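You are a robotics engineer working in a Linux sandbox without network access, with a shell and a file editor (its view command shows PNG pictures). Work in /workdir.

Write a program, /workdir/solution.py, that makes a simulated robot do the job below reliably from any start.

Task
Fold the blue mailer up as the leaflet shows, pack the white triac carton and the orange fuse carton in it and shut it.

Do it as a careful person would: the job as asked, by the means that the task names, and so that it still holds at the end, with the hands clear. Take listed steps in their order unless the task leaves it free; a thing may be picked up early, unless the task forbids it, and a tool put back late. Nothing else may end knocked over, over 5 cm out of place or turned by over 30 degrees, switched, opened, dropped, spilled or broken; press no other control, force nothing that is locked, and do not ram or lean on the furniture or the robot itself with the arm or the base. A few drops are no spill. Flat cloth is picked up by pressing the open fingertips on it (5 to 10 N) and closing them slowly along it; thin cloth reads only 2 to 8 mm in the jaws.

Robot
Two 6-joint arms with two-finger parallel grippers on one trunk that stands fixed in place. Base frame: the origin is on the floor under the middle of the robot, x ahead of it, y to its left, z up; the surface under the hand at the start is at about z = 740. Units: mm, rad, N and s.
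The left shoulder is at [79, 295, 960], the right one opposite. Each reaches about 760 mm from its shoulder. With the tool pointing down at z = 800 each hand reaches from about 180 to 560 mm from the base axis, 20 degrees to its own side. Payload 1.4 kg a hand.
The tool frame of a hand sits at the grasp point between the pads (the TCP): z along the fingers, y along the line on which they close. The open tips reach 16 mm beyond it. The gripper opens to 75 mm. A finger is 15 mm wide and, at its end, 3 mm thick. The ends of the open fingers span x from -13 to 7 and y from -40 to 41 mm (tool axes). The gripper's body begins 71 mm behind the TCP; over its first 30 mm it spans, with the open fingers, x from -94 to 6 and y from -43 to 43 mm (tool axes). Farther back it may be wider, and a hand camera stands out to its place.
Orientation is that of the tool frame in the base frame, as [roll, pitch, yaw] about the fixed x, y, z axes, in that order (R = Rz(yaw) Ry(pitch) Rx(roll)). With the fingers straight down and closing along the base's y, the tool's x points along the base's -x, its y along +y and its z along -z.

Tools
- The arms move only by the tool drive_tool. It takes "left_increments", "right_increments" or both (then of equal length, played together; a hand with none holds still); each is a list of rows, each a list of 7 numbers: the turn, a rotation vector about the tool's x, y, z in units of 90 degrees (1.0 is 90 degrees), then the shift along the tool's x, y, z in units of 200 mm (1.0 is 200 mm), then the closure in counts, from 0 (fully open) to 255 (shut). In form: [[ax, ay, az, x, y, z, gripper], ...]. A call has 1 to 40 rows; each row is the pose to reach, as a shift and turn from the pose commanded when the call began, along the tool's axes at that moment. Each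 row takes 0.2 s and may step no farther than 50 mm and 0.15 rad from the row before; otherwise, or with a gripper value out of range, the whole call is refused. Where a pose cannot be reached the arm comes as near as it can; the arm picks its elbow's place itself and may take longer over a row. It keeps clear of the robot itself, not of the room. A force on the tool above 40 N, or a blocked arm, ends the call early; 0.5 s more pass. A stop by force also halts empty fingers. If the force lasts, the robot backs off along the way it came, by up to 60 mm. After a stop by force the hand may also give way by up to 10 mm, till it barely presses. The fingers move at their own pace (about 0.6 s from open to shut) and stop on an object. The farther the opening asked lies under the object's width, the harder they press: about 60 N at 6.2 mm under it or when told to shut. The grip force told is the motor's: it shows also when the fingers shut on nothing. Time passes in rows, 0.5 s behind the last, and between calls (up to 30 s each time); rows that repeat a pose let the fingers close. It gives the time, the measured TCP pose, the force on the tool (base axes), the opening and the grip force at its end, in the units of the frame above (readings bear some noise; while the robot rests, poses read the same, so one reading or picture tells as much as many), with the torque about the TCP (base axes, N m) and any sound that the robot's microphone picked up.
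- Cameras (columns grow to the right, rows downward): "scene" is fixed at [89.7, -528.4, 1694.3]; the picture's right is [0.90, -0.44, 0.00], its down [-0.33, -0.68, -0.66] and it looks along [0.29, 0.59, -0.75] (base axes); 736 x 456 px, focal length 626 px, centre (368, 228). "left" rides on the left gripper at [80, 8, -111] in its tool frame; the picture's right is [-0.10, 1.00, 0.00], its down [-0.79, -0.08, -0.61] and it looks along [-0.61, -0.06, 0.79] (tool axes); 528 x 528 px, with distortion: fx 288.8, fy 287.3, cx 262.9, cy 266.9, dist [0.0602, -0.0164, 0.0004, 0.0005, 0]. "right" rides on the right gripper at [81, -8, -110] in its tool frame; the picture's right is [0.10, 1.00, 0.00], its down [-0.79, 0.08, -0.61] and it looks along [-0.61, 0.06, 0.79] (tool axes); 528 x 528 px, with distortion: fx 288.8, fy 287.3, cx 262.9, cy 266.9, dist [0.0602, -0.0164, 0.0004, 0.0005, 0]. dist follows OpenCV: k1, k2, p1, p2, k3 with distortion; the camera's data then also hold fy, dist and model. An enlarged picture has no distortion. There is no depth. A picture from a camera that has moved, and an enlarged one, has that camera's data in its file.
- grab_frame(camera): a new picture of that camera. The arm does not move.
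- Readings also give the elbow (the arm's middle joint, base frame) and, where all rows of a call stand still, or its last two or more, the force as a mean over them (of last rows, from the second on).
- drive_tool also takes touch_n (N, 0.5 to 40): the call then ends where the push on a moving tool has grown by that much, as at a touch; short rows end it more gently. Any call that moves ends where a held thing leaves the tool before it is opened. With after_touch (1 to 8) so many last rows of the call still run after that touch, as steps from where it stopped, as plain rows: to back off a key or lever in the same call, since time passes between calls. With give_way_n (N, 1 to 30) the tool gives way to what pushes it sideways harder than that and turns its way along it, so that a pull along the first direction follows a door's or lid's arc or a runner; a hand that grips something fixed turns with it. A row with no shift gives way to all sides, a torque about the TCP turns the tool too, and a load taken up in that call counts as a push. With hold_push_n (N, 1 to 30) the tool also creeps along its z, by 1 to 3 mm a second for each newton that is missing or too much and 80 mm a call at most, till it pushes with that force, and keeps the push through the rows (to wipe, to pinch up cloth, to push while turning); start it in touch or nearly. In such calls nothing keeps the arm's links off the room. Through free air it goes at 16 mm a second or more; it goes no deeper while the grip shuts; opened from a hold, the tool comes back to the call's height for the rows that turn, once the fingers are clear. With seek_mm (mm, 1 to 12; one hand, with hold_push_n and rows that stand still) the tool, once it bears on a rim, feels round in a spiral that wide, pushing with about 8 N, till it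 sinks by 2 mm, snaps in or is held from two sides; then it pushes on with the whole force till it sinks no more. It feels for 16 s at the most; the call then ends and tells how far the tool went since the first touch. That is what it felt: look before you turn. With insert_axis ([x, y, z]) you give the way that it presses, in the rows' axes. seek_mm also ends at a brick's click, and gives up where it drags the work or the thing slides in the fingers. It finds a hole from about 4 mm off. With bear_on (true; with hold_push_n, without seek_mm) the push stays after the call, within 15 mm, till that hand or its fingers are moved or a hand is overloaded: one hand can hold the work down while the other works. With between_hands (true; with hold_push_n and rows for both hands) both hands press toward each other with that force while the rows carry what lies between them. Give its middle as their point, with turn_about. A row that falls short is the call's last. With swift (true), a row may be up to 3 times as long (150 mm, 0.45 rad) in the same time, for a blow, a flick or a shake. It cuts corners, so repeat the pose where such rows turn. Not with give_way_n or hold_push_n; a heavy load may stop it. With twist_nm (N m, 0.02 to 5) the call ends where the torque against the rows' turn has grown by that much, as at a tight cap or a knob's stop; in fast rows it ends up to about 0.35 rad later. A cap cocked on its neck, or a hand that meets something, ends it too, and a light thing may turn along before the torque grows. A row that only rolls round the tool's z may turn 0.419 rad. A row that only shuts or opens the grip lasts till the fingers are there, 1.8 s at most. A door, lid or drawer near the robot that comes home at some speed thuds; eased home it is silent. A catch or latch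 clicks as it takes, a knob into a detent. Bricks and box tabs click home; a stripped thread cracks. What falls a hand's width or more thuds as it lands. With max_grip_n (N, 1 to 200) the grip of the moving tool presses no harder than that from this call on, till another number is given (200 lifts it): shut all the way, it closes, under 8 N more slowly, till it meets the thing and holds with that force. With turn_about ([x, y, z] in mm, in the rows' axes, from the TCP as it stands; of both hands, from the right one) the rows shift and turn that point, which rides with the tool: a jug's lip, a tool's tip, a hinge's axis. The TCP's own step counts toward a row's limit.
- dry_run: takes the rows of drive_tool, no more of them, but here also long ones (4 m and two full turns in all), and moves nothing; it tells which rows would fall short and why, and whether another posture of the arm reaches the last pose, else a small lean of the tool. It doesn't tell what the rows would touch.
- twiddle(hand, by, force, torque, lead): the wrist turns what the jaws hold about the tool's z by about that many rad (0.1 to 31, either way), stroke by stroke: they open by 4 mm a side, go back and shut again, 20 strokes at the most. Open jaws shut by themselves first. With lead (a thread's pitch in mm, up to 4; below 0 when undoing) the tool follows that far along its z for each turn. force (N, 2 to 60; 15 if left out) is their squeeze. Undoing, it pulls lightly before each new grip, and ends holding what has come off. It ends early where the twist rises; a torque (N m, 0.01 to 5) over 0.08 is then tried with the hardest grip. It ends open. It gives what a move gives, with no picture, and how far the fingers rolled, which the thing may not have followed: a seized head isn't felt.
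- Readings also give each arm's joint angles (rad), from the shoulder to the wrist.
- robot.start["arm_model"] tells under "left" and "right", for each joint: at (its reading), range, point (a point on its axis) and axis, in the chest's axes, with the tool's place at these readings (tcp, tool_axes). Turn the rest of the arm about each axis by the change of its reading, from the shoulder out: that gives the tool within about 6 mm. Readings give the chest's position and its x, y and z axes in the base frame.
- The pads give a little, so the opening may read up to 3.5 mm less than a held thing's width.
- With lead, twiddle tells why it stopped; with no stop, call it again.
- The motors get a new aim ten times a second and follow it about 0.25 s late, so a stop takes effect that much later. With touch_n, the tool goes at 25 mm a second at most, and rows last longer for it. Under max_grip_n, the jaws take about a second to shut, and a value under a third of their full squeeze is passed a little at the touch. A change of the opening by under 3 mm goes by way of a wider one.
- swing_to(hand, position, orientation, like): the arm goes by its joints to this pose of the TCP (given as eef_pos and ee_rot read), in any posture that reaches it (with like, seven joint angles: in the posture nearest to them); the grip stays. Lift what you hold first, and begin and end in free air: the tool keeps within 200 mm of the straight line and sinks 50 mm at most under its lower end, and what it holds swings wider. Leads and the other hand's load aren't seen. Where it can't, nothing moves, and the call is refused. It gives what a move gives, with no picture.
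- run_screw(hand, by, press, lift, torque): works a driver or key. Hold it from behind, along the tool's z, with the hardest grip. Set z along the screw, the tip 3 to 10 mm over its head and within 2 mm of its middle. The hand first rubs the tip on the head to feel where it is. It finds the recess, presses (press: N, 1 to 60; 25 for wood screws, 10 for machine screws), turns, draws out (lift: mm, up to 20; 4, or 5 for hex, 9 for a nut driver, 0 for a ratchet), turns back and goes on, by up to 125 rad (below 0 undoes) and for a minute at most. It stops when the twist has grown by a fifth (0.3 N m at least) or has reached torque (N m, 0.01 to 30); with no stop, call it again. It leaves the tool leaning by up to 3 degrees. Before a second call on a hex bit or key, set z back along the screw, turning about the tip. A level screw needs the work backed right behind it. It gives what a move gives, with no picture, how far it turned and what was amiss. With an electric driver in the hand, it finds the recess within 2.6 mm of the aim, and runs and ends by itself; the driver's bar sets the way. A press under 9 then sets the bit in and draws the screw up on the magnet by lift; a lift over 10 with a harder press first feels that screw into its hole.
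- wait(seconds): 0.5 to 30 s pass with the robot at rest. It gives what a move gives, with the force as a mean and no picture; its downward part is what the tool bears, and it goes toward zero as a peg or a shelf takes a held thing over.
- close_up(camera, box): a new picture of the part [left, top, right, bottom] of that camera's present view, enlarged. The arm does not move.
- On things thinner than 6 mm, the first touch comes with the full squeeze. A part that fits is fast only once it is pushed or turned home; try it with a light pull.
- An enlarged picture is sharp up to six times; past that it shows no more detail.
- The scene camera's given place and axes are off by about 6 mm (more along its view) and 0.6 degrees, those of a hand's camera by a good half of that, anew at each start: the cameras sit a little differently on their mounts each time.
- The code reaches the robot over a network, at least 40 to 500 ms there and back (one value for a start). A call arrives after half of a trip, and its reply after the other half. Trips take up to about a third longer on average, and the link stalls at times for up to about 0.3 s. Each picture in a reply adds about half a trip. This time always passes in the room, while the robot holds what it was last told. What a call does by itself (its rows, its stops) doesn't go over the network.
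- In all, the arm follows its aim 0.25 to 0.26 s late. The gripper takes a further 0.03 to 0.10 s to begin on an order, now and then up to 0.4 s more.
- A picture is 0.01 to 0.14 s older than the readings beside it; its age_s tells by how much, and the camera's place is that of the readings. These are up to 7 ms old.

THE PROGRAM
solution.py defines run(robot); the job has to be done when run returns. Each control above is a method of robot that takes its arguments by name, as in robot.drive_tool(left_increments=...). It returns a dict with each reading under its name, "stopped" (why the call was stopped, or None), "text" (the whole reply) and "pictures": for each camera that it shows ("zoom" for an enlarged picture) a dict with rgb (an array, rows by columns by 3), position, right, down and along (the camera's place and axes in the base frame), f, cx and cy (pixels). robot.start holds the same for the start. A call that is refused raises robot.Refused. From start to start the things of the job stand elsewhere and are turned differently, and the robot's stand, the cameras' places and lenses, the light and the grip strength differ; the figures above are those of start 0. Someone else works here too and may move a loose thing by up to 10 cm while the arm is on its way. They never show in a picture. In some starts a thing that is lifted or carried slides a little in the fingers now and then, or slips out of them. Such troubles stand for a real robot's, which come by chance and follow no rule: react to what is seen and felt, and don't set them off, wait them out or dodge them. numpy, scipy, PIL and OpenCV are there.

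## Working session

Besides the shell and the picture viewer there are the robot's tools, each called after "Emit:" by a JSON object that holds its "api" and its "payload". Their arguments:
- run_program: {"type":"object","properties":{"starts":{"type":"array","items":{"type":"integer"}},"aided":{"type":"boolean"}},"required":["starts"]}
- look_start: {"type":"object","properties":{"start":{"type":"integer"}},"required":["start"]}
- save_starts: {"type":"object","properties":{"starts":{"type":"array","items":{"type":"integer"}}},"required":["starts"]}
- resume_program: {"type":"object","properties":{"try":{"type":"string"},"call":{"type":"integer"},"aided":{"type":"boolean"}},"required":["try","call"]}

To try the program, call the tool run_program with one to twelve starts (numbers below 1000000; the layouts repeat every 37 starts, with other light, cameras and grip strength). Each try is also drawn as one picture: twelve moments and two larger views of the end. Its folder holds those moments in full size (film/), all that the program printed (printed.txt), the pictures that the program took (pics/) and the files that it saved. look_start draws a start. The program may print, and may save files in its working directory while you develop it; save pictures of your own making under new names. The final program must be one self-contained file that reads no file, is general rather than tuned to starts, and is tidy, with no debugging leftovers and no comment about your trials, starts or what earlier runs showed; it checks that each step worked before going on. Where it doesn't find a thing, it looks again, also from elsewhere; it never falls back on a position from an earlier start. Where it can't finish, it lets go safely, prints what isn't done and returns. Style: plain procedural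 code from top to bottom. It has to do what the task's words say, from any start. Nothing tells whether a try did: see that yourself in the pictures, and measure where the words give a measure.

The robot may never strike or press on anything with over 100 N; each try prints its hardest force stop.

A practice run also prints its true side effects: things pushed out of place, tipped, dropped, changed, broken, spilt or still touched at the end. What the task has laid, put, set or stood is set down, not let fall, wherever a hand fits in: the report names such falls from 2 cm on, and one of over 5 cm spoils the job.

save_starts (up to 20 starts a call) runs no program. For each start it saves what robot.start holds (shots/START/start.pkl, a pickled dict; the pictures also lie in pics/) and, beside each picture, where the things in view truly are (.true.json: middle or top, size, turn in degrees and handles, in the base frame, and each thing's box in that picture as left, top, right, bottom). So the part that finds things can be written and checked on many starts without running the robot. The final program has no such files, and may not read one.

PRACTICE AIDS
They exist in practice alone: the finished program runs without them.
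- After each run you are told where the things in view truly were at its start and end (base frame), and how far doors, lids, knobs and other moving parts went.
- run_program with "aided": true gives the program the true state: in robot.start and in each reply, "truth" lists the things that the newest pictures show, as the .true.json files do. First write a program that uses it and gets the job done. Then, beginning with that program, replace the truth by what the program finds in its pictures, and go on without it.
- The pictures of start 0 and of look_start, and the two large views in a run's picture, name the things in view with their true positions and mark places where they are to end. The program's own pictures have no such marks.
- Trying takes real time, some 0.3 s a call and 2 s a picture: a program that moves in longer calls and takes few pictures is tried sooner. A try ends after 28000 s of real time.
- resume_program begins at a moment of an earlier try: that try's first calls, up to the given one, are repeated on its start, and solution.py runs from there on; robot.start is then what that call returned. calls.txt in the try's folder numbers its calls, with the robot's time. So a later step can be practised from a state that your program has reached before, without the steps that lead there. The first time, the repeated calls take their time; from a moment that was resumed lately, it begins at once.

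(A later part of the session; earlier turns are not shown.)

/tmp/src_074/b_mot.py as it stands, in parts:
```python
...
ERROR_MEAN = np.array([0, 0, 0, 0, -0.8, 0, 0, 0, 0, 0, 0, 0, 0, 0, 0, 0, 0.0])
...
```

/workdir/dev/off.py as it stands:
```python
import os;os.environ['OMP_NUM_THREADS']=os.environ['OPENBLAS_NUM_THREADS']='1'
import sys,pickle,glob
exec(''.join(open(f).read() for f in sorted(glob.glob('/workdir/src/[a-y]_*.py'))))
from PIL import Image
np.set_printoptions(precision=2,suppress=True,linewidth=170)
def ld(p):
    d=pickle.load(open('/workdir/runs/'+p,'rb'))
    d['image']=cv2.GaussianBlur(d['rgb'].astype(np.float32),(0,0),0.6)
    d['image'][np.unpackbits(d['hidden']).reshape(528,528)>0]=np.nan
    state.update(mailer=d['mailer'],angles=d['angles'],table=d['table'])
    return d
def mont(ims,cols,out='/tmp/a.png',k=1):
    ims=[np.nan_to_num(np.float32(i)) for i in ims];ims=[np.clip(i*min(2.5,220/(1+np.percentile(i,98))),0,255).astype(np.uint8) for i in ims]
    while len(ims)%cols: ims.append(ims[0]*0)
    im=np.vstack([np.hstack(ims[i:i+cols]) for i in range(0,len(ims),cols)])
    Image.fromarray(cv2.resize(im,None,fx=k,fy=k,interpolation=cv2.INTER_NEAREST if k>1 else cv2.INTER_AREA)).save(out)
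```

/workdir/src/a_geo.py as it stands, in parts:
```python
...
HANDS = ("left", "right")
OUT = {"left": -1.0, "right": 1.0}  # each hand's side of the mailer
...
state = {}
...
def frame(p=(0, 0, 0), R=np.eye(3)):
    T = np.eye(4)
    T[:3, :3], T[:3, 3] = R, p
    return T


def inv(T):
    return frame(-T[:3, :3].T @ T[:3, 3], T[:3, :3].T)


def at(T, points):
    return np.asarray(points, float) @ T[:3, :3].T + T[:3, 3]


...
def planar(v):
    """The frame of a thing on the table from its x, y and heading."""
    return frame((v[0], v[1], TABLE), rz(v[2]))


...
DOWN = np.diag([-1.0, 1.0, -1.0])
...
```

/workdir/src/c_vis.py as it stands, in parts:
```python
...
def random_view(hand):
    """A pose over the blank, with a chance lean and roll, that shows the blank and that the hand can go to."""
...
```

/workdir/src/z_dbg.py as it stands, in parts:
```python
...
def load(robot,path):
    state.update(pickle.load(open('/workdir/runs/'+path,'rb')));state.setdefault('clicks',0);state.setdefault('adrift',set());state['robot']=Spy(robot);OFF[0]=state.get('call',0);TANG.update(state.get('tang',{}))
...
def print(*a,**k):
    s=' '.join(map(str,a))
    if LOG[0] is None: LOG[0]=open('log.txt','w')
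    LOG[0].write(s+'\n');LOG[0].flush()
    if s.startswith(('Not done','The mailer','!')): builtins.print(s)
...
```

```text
truly, at the start (base frame, mm): blue mailer middle [344.0, 189.0, 741.0], turned -91.0 degrees; white triac carton middle [406.0, -176.0, 749.0], turned -93.0 degrees; blue mailer inside top [348.0, 189.0, 743.0], turned -91.0 degrees; orange fuse carton middle [537.0, -52.0, 749.0], turned 33.0 degrees; scrap tray middle [335.0, -405.0, 751.0], turned -90.0 degrees; red thumb nut middle [503.0, -370.0, 790.0], turned -90.0 degrees; cartridge fuse middle [369.0, -580.0, 751.0], turned -90.0 degrees; cartridge fuse middle [413.0, -580.0, 751.0], turned -90.0 degrees; fuse rest middle [390.0, -580.0, 745.0], turned -90.0 degrees; finned cooler middle [503.0, -320.0, 780.0], turned -90.0 degrees; blue mailer front wall middle [258.0, 190.0, 741.0], turned to -0.0 degrees (shut 90.0, open 0.0); mainboard middle [495.0, -320.0, 760.0], turned -90.0 degrees; red thumb nut middle [503.0, -270.0, 790.0], turned -90.0 degrees; ring choke middle [365.0, -650.0, 746.0], turned -90.0 degrees; blue mailer right front ear middle [257.0, 75.0, 741.0], turned to -0.0 degrees (shut 90.0, open 0.0); ring choke middle [425.0, -650.0, 746.0], turned -90.0 degrees
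truly, at the end (base frame, mm): scrap tray middle [335.0, -405.0, 751.0], turned -90.0 degrees; cartridge fuse middle [369.0, -580.0, 751.0], turned -90.0 degrees; scorched processor middle [335.0, -225.0, 757.0], turned -90.0 degrees; red thumb nut middle [503.0, -370.0, 790.0], turned -90.0 degrees; chip stand middle [335.0, -225.0, 747.0], turned -90.0 degrees; blue mailer left wall top middle [388.0, 224.0, 803.0], turned to 81.5 degrees (shut 90.0, open 0.0); fuse rest middle [390.0, -580.0, 745.0], turned -90.0 degrees; blue mailer left front ear middle [355.0, 223.0, 772.0], turned to 89.5 degrees (shut 90.0, open 0.0); cartridge fuse middle [413.0, -580.0, 751.0], turned -90.0 degrees; blue mailer left outer wall middle [388.0, 227.0, 772.0], turned to 89.6 degrees (shut 90.0, open 0.0); finned cooler middle [503.0, -320.0, 780.0], turned -90.0 degrees; blue mailer left inner wall middle [388.0, 220.0, 774.0], turned to 97.8 degrees (shut 90.0, open 0.0); blue mailer left lid wing middle [388.0, 215.0, 778.0], turned to 90.7 degrees (shut 90.0, open 0.0); processor middle [503.0, -320.0, 764.0], turned -90.0 degrees; mainboard middle [495.0, -320.0, 760.0], turned -90.0 degrees; red thumb nut middle [503.0, -270.0, 790.0], turned -90.0 degrees
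truly, parts that move: blue mailer front wall turns from 90 (shut) to 0 (open) degrees: -0 at the start, -0 to 145.7 on the way, 87.3 at the end; blue mailer right front ear turns from 90 (shut) to 0 (open) degrees: -0 at the start, -17 to 148.2 on the way, 89.5 at the end; blue mailer right outer wall turns from 90 (shut) to 0 (open) degrees: -0 at the start, -0 to 90.4 on the way, 89.6 at the end; blue mailer right back ear turns from 90 (shut) to 0 (open) degrees: 0 at the start, -27.8 to 150.3 on the way, 89.5 at the end; blue mailer back wall turns from 90 (shut) to 0 (open) degrees: -0 at the start, -0 to 148.2 on the way, 91.3 at the end; blue mailer right wall top turns from 90 (shut) to 0 (open) degrees: 0 at the start, -0.3 to 98.6 on the way, 81 at the end; blue mailer right lid wing turns from 90 (shut) to 0 (open) degrees: 0 at the start, -11.8 to 162.8 on the way, 92.3 at the end; blue mailer lid turns from 90 (shut) to 0 (open) degrees: -0 at the start, -12.9 to 91.2 on the way, 91.1 at the end
The mailer is folded, packed and shut.

start 91: the program ran to its end; ended at 948 s after 449 calls; force stops 0; side effects: none; picture: runs/078_start91/film.png
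truly, at the start (base frame, mm): blue mailer middle [445.0, 59.0, 741.0], turned -83.0 degrees; white triac carton middle [737.0, -190.0, 749.0], turned -68.0 degrees; blue mailer inside top [449.0, 59.0, 743.0], turned -83.0 degrees; orange fuse carton middle [564.0, -239.0, 749.0], turned 164.0 degrees; blue mailer front wall middle [359.0, 48.0, 741.0], turned to -0.0 degrees (shut 90.0, open 0.0); blue mailer left front ear middle [346.0, 162.0, 741.0], turned to -0.0 degrees (shut 90.0, open 0.0); blue mailer left outer wall middle [429.0, 182.0, 741.0], turned to -0.0 degrees (shut 90.0, open 0.0); blue mailer right front ear middle [375.0, -66.0, 741.0], turned to -0.0 degrees (shut 90.0, open 0.0); blue mailer left wall top middle [425.0, 215.0, 741.0], turned to 0.0 degrees (shut 90.0, open 0.0); blue mailer right outer wall middle [461.0, -64.0, 741.0], turned to -0.0 degrees (shut 90.0, open 0.0); blue mailer left inner wall middle [421.0, 248.0, 741.0], turned to 0.0 degrees (shut 90.0, open 0.0); blue mailer back wall middle [532.0, 70.0, 741.0], turned to -0.0 degrees (shut 90.0, open 0.0); blue mailer left back ear middle [516.0, 184.0, 741.0], turned to 0.0 degrees (shut 90.0, open 0.0); blue mailer right wall top middle [465.0, -98.0, 741.0], turned to 0.0 degrees (shut 90.0, open 0.0); scrap tray middle [435.0, -505.0, 751.0], turned -90.0 degrees; blue mailer right back ear middle [545.0, -44.0, 741.0], turned to 0.0 degrees (shut 90.0, open 0.0)
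truly, at the end (base frame, mm): scorched processor middle [435.0, -325.0, 757.0], turned -90.0 degrees; scrap tray middle [435.0, -505.0, 751.0], turned -90.0 degrees; blue mailer left wall top middle [392.0, 220.0, 803.0], turned to 82.3 degrees (shut 90.0, open 0.0); chip stand middle [435.0, -325.0, 747.0], turned -90.0 degrees; blue mailer left front ear middle [359.0, 219.0, 772.0], turned to 89.5 degrees (shut 90.0, open 0.0); blue mailer left outer wall middle [392.0, 224.0, 772.0], turned to 89.6 degrees (shut 90.0, open 0.0); blue mailer left inner wall middle [392.0, 217.0, 773.0], turned to 96.9 degrees (shut 90.0, open 0.0); blue mailer left lid wing middle [393.0, 212.0, 778.0], turned to 90.8 degrees (shut 90.0, open 0.0); blue mailer front wall middle [338.0, 128.0, 772.0], turned to 87.5 degrees (shut 90.0, open 0.0); blue mailer tuck flap middle [342.0, 128.0, 771.0], turned to 88.4 degrees (shut 90.0, open 0.0); blue mailer lid middle [396.0, 130.0, 800.0], turned to 91.1 degrees (shut 90.0, open 0.0); red thumb nut middle [603.0, -370.0, 790.0], turned -90.0 degrees; red thumb nut middle [603.0, -470.0, 790.0], turned -90.0 degrees; finned cooler middle [603.0, -420.0, 780.0], turned -90.0 degrees; blue mailer back wall middle [452.0, 133.0, 772.0], turned to 91.2 degrees (shut 90.0, open 0.0); cartridge fuse middle [469.0, -680.0, 751.0], turned -90.0 degrees
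truly, parts that move: blue mailer front wall turns from 90 (shut) to 0 (open) degrees: -0 at the start, -0.5 to 146.4 on the way, 87.5 at the end; blue mailer left front ear turns from 90 (shut) to 0 (open) degrees: -0 at the start, -27.9 to 156.3 on the way, 89.5 at the end; blue mailer left outer wall turns from 90 (shut) to 0 (open) degrees: -0 at the start, -0.8 to 90.4 on the way, 89.6 at the end; blue mailer right front ear turns from 90 (shut) to 0 (open) degrees: -0 at the start, -21.2 to 152.3 on the way, 89.5 at the end; blue mailer left wall top turns from 90 (shut) to 0 (open) degrees: 0 at the start, 0 to 98.9 on the way, 82.3 at the end; blue mailer right outer wall turns from 90 (shut) to 0 (open) degrees: -0 at the start, -0 to 90.4 on the way, 89.6 at the end; blue mailer left inner wall turns from 90 (shut) to 0 (open) degrees: 0 at the start, 0 to 109.8 on the way, 96.9 at the end; blue mailer back wall turns from 90 (shut) to 0 (open) degrees: -0 at the start, -0 to 148 on the way, 91.2 at the end
The mailer is folded, packed and shut.

start 92: the program ran to its end; ended at 1004 s after 487 calls; force stops 1, the hardest at 40 N; side effects: none; picture: runs/078_start92/film.png
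truly, at the start (base frame, mm): blue mailer middle [444.0, 114.0, 741.0], turned -94.0 degrees; white triac carton middle [422.0, -176.0, 749.0], turned -90.0 degrees; blue mailer inside top [448.0, 114.0, 743.0], turned -94.0 degrees; orange fuse carton middle [607.0, -224.0, 749.0], turned -84.0 degrees; blue mailer front wall middle [358.0, 120.0, 741.0], turned to 0.0 degrees (shut 90.0, open 0.0); blue mailer left front ear middle [367.0, 235.0, 741.0], turned to -0.0 degrees (shut 90.0, open 0.0); blue mailer left outer wall middle [454.0, 238.0, 741.0], turned to -0.0 degrees (shut 90.0, open 0.0); blue mailer left wall top middle [456.0, 271.0, 741.0], turned to 0.0 degrees (shut 90.0, open 0.0); blue mailer left inner wall middle [459.0, 305.0, 741.0], turned to 0.0 degrees (shut 90.0, open 0.0); blue mailer right front ear middle [351.0, 6.0, 741.0], turned to -0.0 degrees (shut 90.0, open 0.0); blue mailer left back ear middle [538.0, 222.0, 741.0], turned to 0.0 degrees (shut 90.0, open 0.0); blue mailer back wall middle [531.0, 108.0, 741.0], turned to -0.0 degrees (shut 90.0, open 0.0); blue mailer right outer wall middle [435.0, -10.0, 741.0], turned to -0.0 degrees (shut 90.0, open 0.0); scrap tray middle [385.0, -455.0, 751.0], turned -90.0 degrees; blue mailer right wall top middle [433.0, -44.0, 741.0], turned to 0.0 degrees (shut 90.0, open 0.0); blue mailer right back ear middle [522.0, -7.0, 741.0], turned to 0.0 degrees (shut 90.0, open 0.0)
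truly, at the end (base frame, mm): scrap tray middle [385.0, -455.0, 751.0], turned -90.0 degrees; scorched processor middle [385.0, -275.0, 757.0], turned -90.0 degrees; chip stand middle [385.0, -275.0, 747.0], turned -90.0 degrees; blue mailer left wall top middle [379.0, 215.0, 803.0], turned to 81.2 degrees (shut 90.0, open 0.0); blue mailer left front ear middle [346.0, 214.0, 772.0], turned to 89.5 degrees (shut 90.0, open 0.0); blue mailer left outer wall middle [379.0, 218.0, 772.0], turned to 89.6 degrees (shut 90.0, open 0.0); blue mailer left inner wall middle [379.0, 211.0, 774.0], turned to 98.1 degrees (shut 90.0, open 0.0); blue mailer left lid wing middle [380.0, 206.0, 778.0], turned to 91.9 degrees (shut 90.0, open 0.0); cartridge fuse middle [419.0, -630.0, 751.0], turned -90.0 degrees; red thumb nut middle [553.0, -420.0, 790.0], turned -90.0 degrees; finned cooler middle [553.0, -370.0, 780.0], turned -90.0 degrees; fuse rest middle [440.0, -630.0, 745.0], turned -90.0 degrees; red thumb nut middle [553.0, -320.0, 790.0], turned -90.0 degrees; processor middle [553.0, -370.0, 764.0], turned -90.0 degrees; mainboard middle [545.0, -370.0, 760.0], turned -90.0 degrees; cartridge fuse middle [463.0, -630.0, 751.0], turned -90.0 degrees
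truly, parts that move: blue mailer front wall turns from 90 (shut) to 0 (open) degrees: 0 at the start, -0.2 to 146.4 on the way, 87.4 at the end; blue mailer left front ear turns from 90 (shut) to 0 (open) degrees: -0 at the start, -27.9 to 155.4 on the way, 89.5 at the end; blue mailer left outer wall turns from 90 (shut) to 0 (open) degrees: -0 at the start, -0 to 90.4 on the way, 89.6 at the end; blue mailer left wall top turns from 90 (shut) to 0 (open) degrees: 0 at the start, 0 to 98.6 on the way, 81.2 at the end; blue mailer left inner wall turns from 90 (shut) to 0 (open) degrees: 0 at the start, 0 to 112 on the way, 98.1 at the end; blue mailer right front ear turns from 90 (shut) to 0 (open) degrees: -0 at the start, -19.9 to 154.2 on the way, 89.5 at the end; blue mailer left back ear turns from 90 (shut) to 0 (open) degrees: 0 at the start, -26.2 to 151.2 on the way, 89.5 at the end; blue mailer back wall turns from 90 (shut) to 0 (open) degrees: -0 at the start, -0 to 147.1 on the way, 91.3 at the end
The mailer is folded, packed and shut.

start 111: the program ran to its end; ended at 942 s after 469 calls; force stops 0; side effects: none; picture: runs/078_start111/film.png
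truly, at the start (base frame, mm): blue mailer middle [379.0, 131.0, 741.0], turned -107.0 degrees; white triac carton middle [344.0, -134.0, 749.0], turned 2.0 degrees; blue mailer inside top [383.0, 130.0, 743.0], turned -107.0 degrees; orange fuse carton middle [470.0, -114.0, 749.0], turned -42.0 degrees; cartridge fuse middle [369.0, -580.0, 751.0], turned -90.0 degrees; cartridge fuse middle [413.0, -580.0, 751.0], turned -90.0 degrees; fuse rest middle [390.0, -580.0, 745.0], turned -90.0 degrees; scrap tray middle [335.0, -405.0, 751.0], turned -90.0 degrees; ring choke middle [365.0, -650.0, 746.0], turned -90.0 degrees; blue mailer front wall middle [296.0, 157.0, 741.0], turned to 0.0 degrees (shut 90.0, open 0.0); red thumb nut middle [503.0, -370.0, 790.0], turned -90.0 degrees; ring choke middle [425.0, -650.0, 746.0], turned -90.0 degrees; blue mailer left front ear middle [331.0, 266.0, 741.0], turned to -0.0 degrees (shut 90.0, open 0.0); blue mailer right front ear middle [263.0, 47.0, 741.0], turned to -0.0 degrees (shut 90.0, open 0.0); triac module middle [365.0, -715.0, 757.0], turned -90.0 degrees; blue mailer left outer wall middle [415.0, 250.0, 741.0], turned to -0.0 degrees (shut 90.0, open 0.0)
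truly, at the end (base frame, mm): white triac carton middle [407.0, 151.0, 752.0], turned -2.0 degrees; scrap tray middle [335.0, -405.0, 751.0], turned -90.0 degrees; cartridge fuse middle [369.0, -580.0, 751.0], turned -90.0 degrees; scorched processor middle [335.0, -225.0, 757.0], turned -90.0 degrees; fuse rest middle [390.0, -580.0, 745.0], turned -90.0 degrees; chip stand middle [335.0, -225.0, 747.0], turned -90.0 degrees; red thumb nut middle [503.0, -370.0, 790.0], turned -90.0 degrees; cartridge fuse middle [413.0, -580.0, 751.0], turned -90.0 degrees; blue mailer left front ear middle [373.0, 208.0, 772.0], turned to 89.5 degrees (shut 90.0, open 0.0); blue mailer left wall top middle [406.0, 207.0, 803.0], turned to 80.6 degrees (shut 90.0, open 0.0); blue mailer left outer wall middle [406.0, 210.0, 772.0], turned to 89.6 degrees (shut 90.0, open 0.0); blue mailer left inner wall middle [406.0, 203.0, 774.0], turned to 98.6 degrees (shut 90.0, open 0.0); finned cooler middle [503.0, -320.0, 780.0], turned -90.0 degrees; blue mailer left lid wing middle [407.0, 199.0, 778.0], turned to 89.0 degrees (shut 90.0, open 0.0); processor middle [503.0, -320.0, 764.0], turned -90.0 degrees; ring choke middle [365.0, -650.0, 746.0], turned -90.0 degrees
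truly, parts that move: blue mailer front wall turns from 90 (shut) to 0 (open) degrees: 0 at the start, -0.1 to 147 on the way, 87.1 at the end; blue mailer left front ear turns from 90 (shut) to 0 (open) degrees: -0 at the start, -27.9 to 153.2 on the way, 89.5 at the end; blue mailer right front ear turns from 90 (shut) to 0 (open) degrees: -0 at the start, -24.3 to 152.2 on the way, 89.5 at the end; blue mailer left outer wall turns from 90 (shut) to 0 (open) degrees: -0 at the start, -0 to 90.4 on the way, 89.6 at the end; blue mailer back wall turns from 90 (shut) to 0 (open) degrees: -0 at the start, -0 to 147.6 on the way, 90.6 at the end; blue mailer left back ear turns from 90 (shut) to 0 (open) degrees: 0 at the start, -27.7 to 149.2 on the way, 89.5 at the end; blue mailer right back ear turns from 90 (shut) to 0 (open) degrees: 0 at the start, -27.7 to 155 on the way, 89.5 at the end; blue mailer right outer wall turns from 90 (shut) to 0 (open) degrees: -0 at the start, -0 to 90.4 on the way, 89.6 at the end
The mailer is folded, packed and shut.

start 112: the program ran to its end; ended at 1042 s after 471 calls; force stops 0; side effects: none; picture: runs/078_start112/film.png
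truly, at the start (base frame, mm): blue mailer middle [400.0, 34.0, 741.0], turned -110.0 degrees; white triac carton middle [378.0, -233.0, 749.0], turned -153.0 degrees; blue mailer inside top [404.0, 32.0, 743.0], turned -110.0 degrees; orange fuse carton middle [561.0, -236.0, 749.0], turned -49.0 degrees; scorched processor middle [335.0, -325.0, 757.0], turned -90.0 degrees; blue mailer front wall middle [319.0, 63.0, 741.0], turned to 0.0 degrees (shut 90.0, open 0.0); chip stand middle [335.0, -325.0, 747.0], turned -90.0 degrees; blue mailer left front ear middle [359.0, 171.0, 741.0], turned to -0.0 degrees (shut 90.0, open 0.0); blue mailer right inner wall middle [336.0, -146.0, 741.0], turned to 0.0 degrees (shut 90.0, open 0.0); blue mailer left outer wall middle [442.0, 150.0, 741.0], turned to -0.0 degrees (shut 90.0, open 0.0); blue mailer right wall top middle [347.0, -115.0, 741.0], turned to 0.0 degrees (shut 90.0, open 0.0); blue mailer right front ear middle [281.0, -45.0, 741.0], turned to -0.0 degrees (shut 90.0, open 0.0); blue mailer left wall top middle [454.0, 182.0, 741.0], turned to 0.0 degrees (shut 90.0, open 0.0); blue mailer right outer wall middle [358.0, -83.0, 741.0], turned to -0.0 degrees (shut 90.0, open 0.0); red thumb nut middle [503.0, -370.0, 790.0], turned -90.0 degrees; blue mailer left inner wall middle [465.0, 214.0, 741.0], turned to 0.0 degrees (shut 90.0, open 0.0)
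truly, at the end (base frame, mm): scorched processor middle [335.0, -325.0, 757.0], turned -90.0 degrees; scrap tray middle [335.0, -505.0, 751.0], turned -90.0 degrees; chip stand middle [335.0, -325.0, 747.0], turned -90.0 degrees; blue mailer left wall top middle [387.0, 213.0, 803.0], turned to 80.3 degrees (shut 90.0, open 0.0); red thumb nut middle [503.0, -370.0, 790.0], turned -90.0 degrees; red thumb nut middle [503.0, -470.0, 790.0], turned -90.0 degrees; blue mailer left front ear middle [355.0, 209.0, 772.0], turned to 89.5 degrees (shut 90.0, open 0.0); finned cooler middle [503.0, -420.0, 780.0], turned -90.0 degrees; blue mailer left outer wall middle [387.0, 216.0, 772.0], turned to 89.6 degrees (shut 90.0, open 0.0); processor middle [503.0, -420.0, 764.0], turned -90.0 degrees; blue mailer left inner wall middle [388.0, 209.0, 774.0], turned to 98.9 degrees (shut 90.0, open 0.0); mainboard middle [495.0, -420.0, 760.0], turned -90.0 degrees; blue mailer left lid wing middle [389.0, 204.0, 778.0], turned to 91.7 degrees (shut 90.0, open 0.0); cartridge fuse middle [369.0, -680.0, 751.0], turned -90.0 degrees; fuse rest middle [390.0, -680.0, 745.0], turned -90.0 degrees; cartridge fuse middle [413.0, -680.0, 751.0], turned -90.0 degrees
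truly, parts that move: blue mailer front wall turns from 90 (shut) to 0 (open) degrees: 0 at the start, 0 to 146 on the way, 87.4 at the end; blue mailer left front ear turns from 90 (shut) to 0 (open) degrees: -0 at the start, -26.7 to 153.4 on the way, 89.5 at the end; blue mailer right inner wall turns from 90 (shut) to 0 (open) degrees: 0 at the start, -0.1 to 110.4 on the way, 94 at the end; blue mailer left outer wall turns from 90 (shut) to 0 (open) degrees: -0 at the start, -0 to 90.4 on the way, 89.6 at the end; blue mailer right wall top turns from 90 (shut) to 0 (open) degrees: 0 at the start, -0.2 to 98.7 on the way, 86 at the end; blue mailer right front ear turns from 90 (shut) to 0 (open) degrees: -0 at the start, -20.1 to 151.8 on the way, 89.5 at the end; blue mailer left wall top turns from 90 (shut) to 0 (open) degrees: 0 at the start, 0 to 98.8 on the way, 80.3 at the end; blue mailer right outer wall turns from 90 (shut) to 0 (open) degrees: -0 at the start, -0 to 90.4 on the way, 89.6 at the end
The mailer is folded, packed and shut.

start 113: the program ran to its end; ended at 1022 s after 455 calls; force stops 1, the hardest at 40 N; side effects: none; picture: runs/078_start113/film.png
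truly, at the start (base frame, mm): blue mailer middle [368.0, 98.0, 741.0], turned -85.0 degrees; white triac carton middle [603.0, -196.0, 749.0], turned 68.0 degrees; blue mailer inside top [372.0, 99.0, 743.0], turned -85.0 degrees; orange fuse carton middle [418.0, -261.0, 749.0], turned 35.0 degrees; scrap tray middle [335.0, -505.0, 751.0], turned -90.0 degrees; blue mailer front wall middle [282.0, 92.0, 741.0], turned to 0.0 degrees (shut 90.0, open 0.0); red thumb nut middle [503.0, -470.0, 790.0], turned -90.0 degrees; cartridge fuse middle [369.0, -680.0, 751.0], turned -90.0 degrees; blue mailer left front ear middle [274.0, 206.0, 741.0], turned to -0.0 degrees (shut 90.0, open 0.0); blue mailer left outer wall middle [359.0, 222.0, 741.0], turned to -0.0 degrees (shut 90.0, open 0.0); fuse rest middle [390.0, -680.0, 745.0], turned -90.0 degrees; cartridge fuse middle [413.0, -680.0, 751.0], turned -90.0 degrees; blue mailer left wall top middle [356.0, 256.0, 741.0], turned to 0.0 degrees (shut 90.0, open 0.0); finned cooler middle [503.0, -420.0, 780.0], turned -90.0 degrees; scorched processor middle [335.0, -325.0, 757.0], turned -90.0 degrees; blue mailer back wall middle [455.0, 105.0, 741.0], turned to -0.0 degrees (shut 90.0, open 0.0)
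truly, at the end (base frame, mm): white triac carton middle [395.0, 155.0, 752.0], turned 6.0 degrees; scorched processor middle [335.0, -325.0, 757.0], turned -90.0 degrees; scrap tray middle [335.0, -505.0, 751.0], turned -90.0 degrees; chip stand middle [335.0, -325.0, 747.0], turned -90.0 degrees; blue mailer left wall top middle [387.0, 211.0, 803.0], turned to 81.2 degrees (shut 90.0, open 0.0); red thumb nut middle [503.0, -470.0, 790.0], turned -90.0 degrees; red thumb nut middle [503.0, -370.0, 790.0], turned -90.0 degrees; finned cooler middle [503.0, -420.0, 780.0], turned -90.0 degrees; blue mailer left front ear middle [354.0, 208.0, 772.0], turned to 89.5 degrees (shut 90.0, open 0.0); processor middle [503.0, -420.0, 764.0], turned -90.0 degrees; blue mailer left outer wall middle [387.0, 214.0, 772.0], turned to 89.6 degrees (shut 90.0, open 0.0); mainboard middle [495.0, -420.0, 760.0], turned -90.0 degrees; blue mailer left inner wall middle [387.0, 207.0, 774.0], turned to 98.0 degrees (shut 90.0, open 0.0); blue mailer left lid wing middle [388.0, 202.0, 778.0], turned to 91.8 degrees (shut 90.0, open 0.0); cartridge fuse middle [369.0, -680.0, 751.0], turned -90.0 degrees; fuse rest middle [390.0, -680.0, 745.0], turned -90.0 degrees
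truly, parts that move: blue mailer front wall turns from 90 (shut) to 0 (open) degrees: 0 at the start, 0 to 145.9 on the way, 87.1 at the end; blue mailer left front ear turns from 90 (shut) to 0 (open) degrees: -0 at the start, -26.4 to 153.6 on the way, 89.5 at the end; blue mailer left outer wall turns from 90 (shut) to 0 (open) degrees: -0 at the start, -0 to 90.4 on the way, 89.6 at the end; blue mailer left wall top turns from 90 (shut) to 0 (open) degrees: 0 at the start, -0.1 to 98.9 on the way, 81.2 at the end; blue mailer back wall turns from 90 (shut) to 0 (open) degrees: -0 at the start, -0 to 148.9 on the way, 91.3 at the end; blue mailer left back ear turns from 90 (shut) to 0 (open) degrees: 0 at the start, -31.1 to 154.2 on the way, 89.5 at the end; blue mailer lid turns from 90 (shut) to 0 (open) degrees: -0 at the start, -14.4 to 91.2 on the way, 91.1 at the end; blue mailer right back ear turns from 90 (shut) to 0 (open) degrees: 0 at the start, -31.1 to 151.3 on the way, 89.5 at the end
The mailer is folded, packed and shut.
```

```bash
cd /workdir; cat > dev/final.py <<'E'
exec(open('dev/off.py').read())
import re,collections
for d in sys.argv[1:]:
    s=pickle.load(open(sorted(glob.glob(d+'/shot*.pkl'))[-1],'rb'));t=s['tang'];log=open(d+'/log.txt').read()
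    M=planar(t['blue mailer'][[0,1,3]])
    c=[np.round(at(inv(M),t[n][:3])).astype(int).tolist()+[int(t[n][4])] for n in t if 'carton' in n]
    g=lambda *n:'/'.join('%.0f'%t.get(k,-1) for k in n)
    cnt=lambda p:len(re.findall(p,log,re.M))
    print(d[5:],c,'lid',g('lid','flap','back','front'),'wings',g('left wing','right wing'),'L',g('left outer','left top','left inner'),'R',g('right outer','right top','right inner'),
      'clicks',cnt('click'),'meas',cnt('MEASURE'),'bad',cnt('MEASURE.*False'),'top',cnt('^hold_top')//2,'40N',[l.split(':')[0] for l in re.findall(r'passed its limit.*\n(?:.*NOTE.*\n)*(.*)',log)])
E
python3 dev/final.py runs/074_start* runs/078_start*
```

```text
074_start45 [[38, 3, 12, 0], [-34, 3, 12, 0]] lid 92/88/91/87 wings 89/92 L 90/81/98 R 90/86/94 clicks 4 meas 12 bad 0 top 1 40N []
074_start74 [[38, 6, 12, 0], [-33, 5, 12, 0]] lid 92/88/91/87 wings 90/93 L 90/80/99 R 90/86/93 clicks 4 meas 12 bad 0 top 1 40N []
074_start77 [[37, 5, 12, 0], [-33, 5, 12, 0]] lid 91/88/91/87 wings 93/92 L 90/81/99 R 90/82/97 clicks 4 meas 12 bad 0 top 1 40N []
074_start78 [[38, 5, 12, 0], [-33, 4, 12, 0]] lid 91/88/91/89 wings 94/92 L 90/80/100 R 90/92/88 clicks 4 meas 12 bad 0 top 1 40N ['lock_side']
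074_start79 [[39, 3, 12, 0], [-35, 5, 12, 0]] lid 93/86/89/87 wings 90/94 L 90/81/99 R 90/86/93 clicks 4 meas 12 bad 0 top 1 40N []
074_start81 [[38, 6, 12, 0], [-33, 6, 12, 0]] lid 91/88/91/87 wings 91/91 L 90/84/96 R 90/83/96 clicks 4 meas 12 bad 0 top 1 40N []
074_start82 [[37, 2, 12, 0], [-33, 3, 12, 0]] lid 91/88/91/87 wings 92/91 L 90/81/98 R 90/85/95 clicks 4 meas 12 bad 0 top 1 40N []
074_start86 [[37, 0, 12, 0], [-33, 4, 12, 0]] lid 91/88/91/87 wings 93/92 L 90/80/99 R 90/88/91 clicks 4 meas 13 bad 0 top 1 40N ['lock_side']
074_start87 [[38, 5, 12, 0], [-31, 3, 12, 0]] lid 91/88/91/87 wings 91/92 L 90/82/98 R 90/85/94 clicks 4 meas 12 bad 0 top 1 40N []
074_start88 [[37, 4, 12, 0], [-35, 7, 12, 0]] lid 91/88/91/87 wings 91/92 L 90/80/99 R 90/84/95 clicks 4 meas 12 bad 0 top 1 40N []
074_start89 [[38, 4, 12, 0], [-34, 6, 12, 0]] lid 91/88/91/87 wings 91/92 L 90/81/99 R 90/83/96 clicks 4 meas 12 bad 0 top 1 40N []
074_start90 [[192, 100, 9, 0], [-37, 17, 12, 0]] lid 0/-0/85/84 wings 0/-1 L 90/81/98 R 90/81/99 clicks 4 meas 10 bad 0 top 0 40N ['fold_front']
078_start111 [[38, 7, 12, 0], [-34, 4, 12, 0]] lid 92/88/91/87 wings 89/92 L 90/81/99 R 90/86/94 clicks 4 meas 12 bad 0 top 1 40N []
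078_start112 [[37, 4, 12, 0], [-35, 6, 12, 0]] lid 91/88/91/87 wings 92/92 L 90/80/99 R 90/86/94 clicks 4 meas 12 bad 0 top 1 40N []
078_start113 [[39, 4, 12, 0], [-34, 3, 12, 0]] lid 91/88/91/87 wings 92/93 L 90/81/98 R 90/83/96 clicks 4 meas 12 bad 0 top 1 40N ['lock_side']
078_start20 [[39, 3, 12, 0], [-35, 5, 12, 0]] lid 91/88/91/87 wings 92/93 L 90/81/99 R 90/87/93 clicks 4 meas 12 bad 0 top 1 40N []
078_start21 [[37, 1, 12, 0], [-24, -1, 12, 0]] lid 91/88/91/87 wings 91/92 L 90/81/99 R 90/88/91 clicks 4 meas 13 bad 0 top 1 40N []
078_start22 [[37, 4, 12, 0], [-35, 6, 12, 0]] lid 91/88/91/87 wings 90/93 L 90/82/98 R 90/82/97 clicks 4 meas 12 bad 0 top 1 40N []
078_start23 [[39, 1, 12, 0], [-34, 1, 12, 0]] lid 91/88/91/87 wings 89/92 L 90/81/98 R 90/82/97 clicks 4 meas 12 bad 0 top 1 40N []
078_start24 [[38, 6, 12, 0], [-34, 4, 12, 0]] lid 91/88/91/88 wings 90/94 L 90/81/98 R 90/82/97 clicks 4 meas 12 bad 0 top 1 40N ['fold_front']
078_start25 [[38, 1, 12, 0], [-35, 3, 12, 0]] lid 91/88/91/88 wings 89/88 L 90/80/99 R 90/94/86 clicks 4 meas 13 bad 0 top 1 40N []
078_start90 [[38, 9, 12, 0], [-33, 7, 12, 0]] lid 91/88/91/87 wings 91/92 L 90/82/98 R 90/81/98 clicks 4 meas 12 bad 0 top 1 40N ['fold_front']
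078_start91 [[36, 1, 12, 0], [-32, 2, 12, 0]] lid 91/88/91/88 wings 91/92 L 90/82/97 R 90/83/97 clicks 4 meas 12 bad 0 top 1 40N []
078_start92 [[38, 5, 12, 0], [-34, 3, 12, 0]] lid 91/88/91/87 wings 92/92 L 90/81/98 R 90/84/96 clicks 4 meas 12 bad 0 top 1 40N ['fold_front']
```

```bash
cd /workdir; cat > /tmp/rv.py <<'E'
exec(open('dev/off.py').read())
import time
state['error']={h:ERROR_MEAN.copy() for h in HANDS}
s=pickle.load(open('runs/078_start20/state_laid.pkl','rb'));state['mount']=s['mount']
class R:
    def __init__(s): s.r=np.random.default_rng(1);s.n=0
    def uniform(s,*a): s.n+=1;return s.r.uniform(*a)
    def normal(s,*a): return s.r.normal(*a)
for p in [(296,40,-97),(359,259,-104),(456,249,-73),(480,-20,-60),(290,280,-115),(480,300,-115),(560,-60,-90),(560,350,-90)]:
    state['mailer']=planar(p);out=[]
    for h in HANDS:
        state['random']=R();state['aim']={h:frame((330,-200*OUT[h],900),DOWN)}
        for k in range(4): state['aim'][h]=random_view(h)
        out.append(state['random'].n/4)
    print(p,out)
E
timeout 200 python3 /tmp/rv.py
```

```text
(296, 40, -97) [4.0, 7.0]
(359, 259, -104) [8.0, 38.5]
(456, 249, -73) [5.5, 126.5]
(480, -20, -60) [16.5, 19.0]
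(290, 280, -115) [7.0, 167.0]
(480, 300, -115) [8.0, 276.0]
(560, -60, -90) [20.5, 19.0]
(560, 350, -90) [16.5, 3652.0]
```

```bash
cd /workdir && ls src && cat build.sh && grep -n "mailer=planar" -r src && sed -n '/^def random_view/,/^def /p' src/c_vis.py && cat src/i_run.py
```

```text
a_geo.py
b_mot.py
c_vis.py
d_table.py
e_lay.py
f_box.py
g_fold.py
h_shut.py
i_run.py
z_dbg.py
z_exp.py
#!/bin/bash
cd /workdir; if [ "$1" = final ]; then cat src/[a-y]_*.py > solution.py; else cat src/[a-y]_*.py src/z_dbg.py src/z_exp.py > solution.py; fi; python3 -c "import solution"
src/c_vis.py:265:    state.update(robot=robot, reply=robot.start, mailer=planar((400, 120, -90)), angles={}, views=[], places=[],
def random_view(hand):
    """A pose over the blank, with a chance lean and roll, that shows the blank and that the hand can go to."""
    rng = state["random"]
    while True:
        tip = at(state["mailer"], rng.uniform((-200, -120, 70), (200, 120, 150)))
        lean = rng.normal(0, 25, 2)
        T = frame(tip, rx(lean[0]) @ ry(lean[1]) @ rz(rng.uniform(-110, 110)) @ DOWN)
        camera = inv(state["mailer"]) @ T @ state["mount"][hand]
        ray = camera[:3, :3] @ unit((0, -0.35, 1))
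        x, y, _ = camera[:3, 3] - ray * camera[2, 3] / min(ray[2], -0.01)
        if (np.hypot(*lean) < 50 and ray[2] < -0.4 and abs(x) < 130 and abs(y - 30) < 110
                and tip[0] > 230 and at(T, (-44, 0, -166))[0] > 260
                and all(reachable(hand, between(state["aim"][hand], T, t), 0.08) for t in np.linspace(1, 0.2, 9))):
            return T


def calibrate(count):


# ------------------------------------------------------------------------------------------------ the job
def let_go():
    """Sets down a carton that is still held, frees the fingers and takes the hands away, the one that presses last."""
    for name in CARTONS:
        if state["gap"]["right"] == 0 and holds(name):
            T = state["aim"]["right"]
            set_down(name, above(T, TABLE + 8 - at(T, TIP)[2]))
    for hand in sorted(HANDS, key=lambda hand: -state["force"][hand][2]):
        go(hand, state["aim"][hand], speed=60)
        grip(hand, min(read_gap(hand) + 20, 75), max_grip_n=200)
        rise(hand, 130)
    for hand in HANDS:
        rest(hand)


def run(robot):
    begin(robot)
    to_do = [("fold the mailer", fold_box), ("pack the cartons", pack), ("shut the lid", close_box)]
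    try:
        while to_do:
            to_do[0][1]()
            to_do.pop(0)
        print("The mailer is folded, packed and shut.")
    except (RuntimeError, robot.Refused) as trouble:
        print("Not done: %s (%s)." % (", ".join(name for name, _ in to_do), trouble))
    let_go()
```

```bash
cd /workdir && sed -n 240,380p src/c_vis.py && grep -n 'state\["mailer"\]' src/c_vis.py src/d_table.py | head -50
```

```text
            return T


def calibrate(count):
    """Finds the blank anew and takes so many more views of it with each hand."""
    for _ in range(3):
        state["places"].append(state["mailer"])
        first = len(state["views"])
        for hand in HANDS:
            overview(hand)
            solve_errors()
            for _ in range(count):
                go(hand, random_view(hand), speed=200, dwell=2)
                view_blank(hand)
            if hand not in state["camera shift"] or count > 5:
                state["camera shift"][hand] = fit_mount([view for view in state["views"] if view["hand"] == hand])
            rest(hand)
        misfit = solve_errors()[first:]
        if len(misfit) > count + 1 and np.percentile(misfit, 85) < 8:
            return
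        del state["views"][first:], state["places"][-1]
    raise RuntimeError("the views of the flat mailer do not agree")


def begin(robot):
    state.update(robot=robot, reply=robot.start, mailer=planar((400, 120, -90)), angles={}, views=[], places=[],
                 cartons={}, inside={}, clicks=0, adrift=set(), random=np.random.default_rng(1))
    state["camera shift"] = {}
    state["mount"] = {hand: inv(read_pose(hand)) @ camera_pose(robot.start["pictures"][hand]) for hand in HANDS}
    state["error"] = {hand: ERROR_MEAN.copy() for hand in HANDS}
    state["command"] = {hand: read_pose(hand) for hand in HANDS}
    state["way"] = {hand: np.zeros(6) for hand in HANDS}
    state["force"] = {hand: np.zeros(3) for hand in HANDS}
    state["gap"] = {hand: 75.0 for hand in HANDS}
    state["aim"] = {hand: true_pose(hand) for hand in HANDS}


src/c_vis.py:172:    state["mailer"] = state["places"][-1]
src/c_vis.py:182:    fit = fit_blank(pic, inv(pic["pose"]) @ state["mailer"]) or fit_blank(pic, inv(pic["pose"]) @ find_blank(pic))
src/c_vis.py:188:            state["mailer"] = state["places"][place] = planar(planar_values(pic["pose"] @ seen))
src/c_vis.py:231:        tip = at(state["mailer"], rng.uniform((-200, -120, 70), (200, 120, 150)))
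src/c_vis.py:234:        camera = inv(state["mailer"]) @ T @ state["mount"][hand]
src/c_vis.py:246:        state["places"].append(state["mailer"])
```

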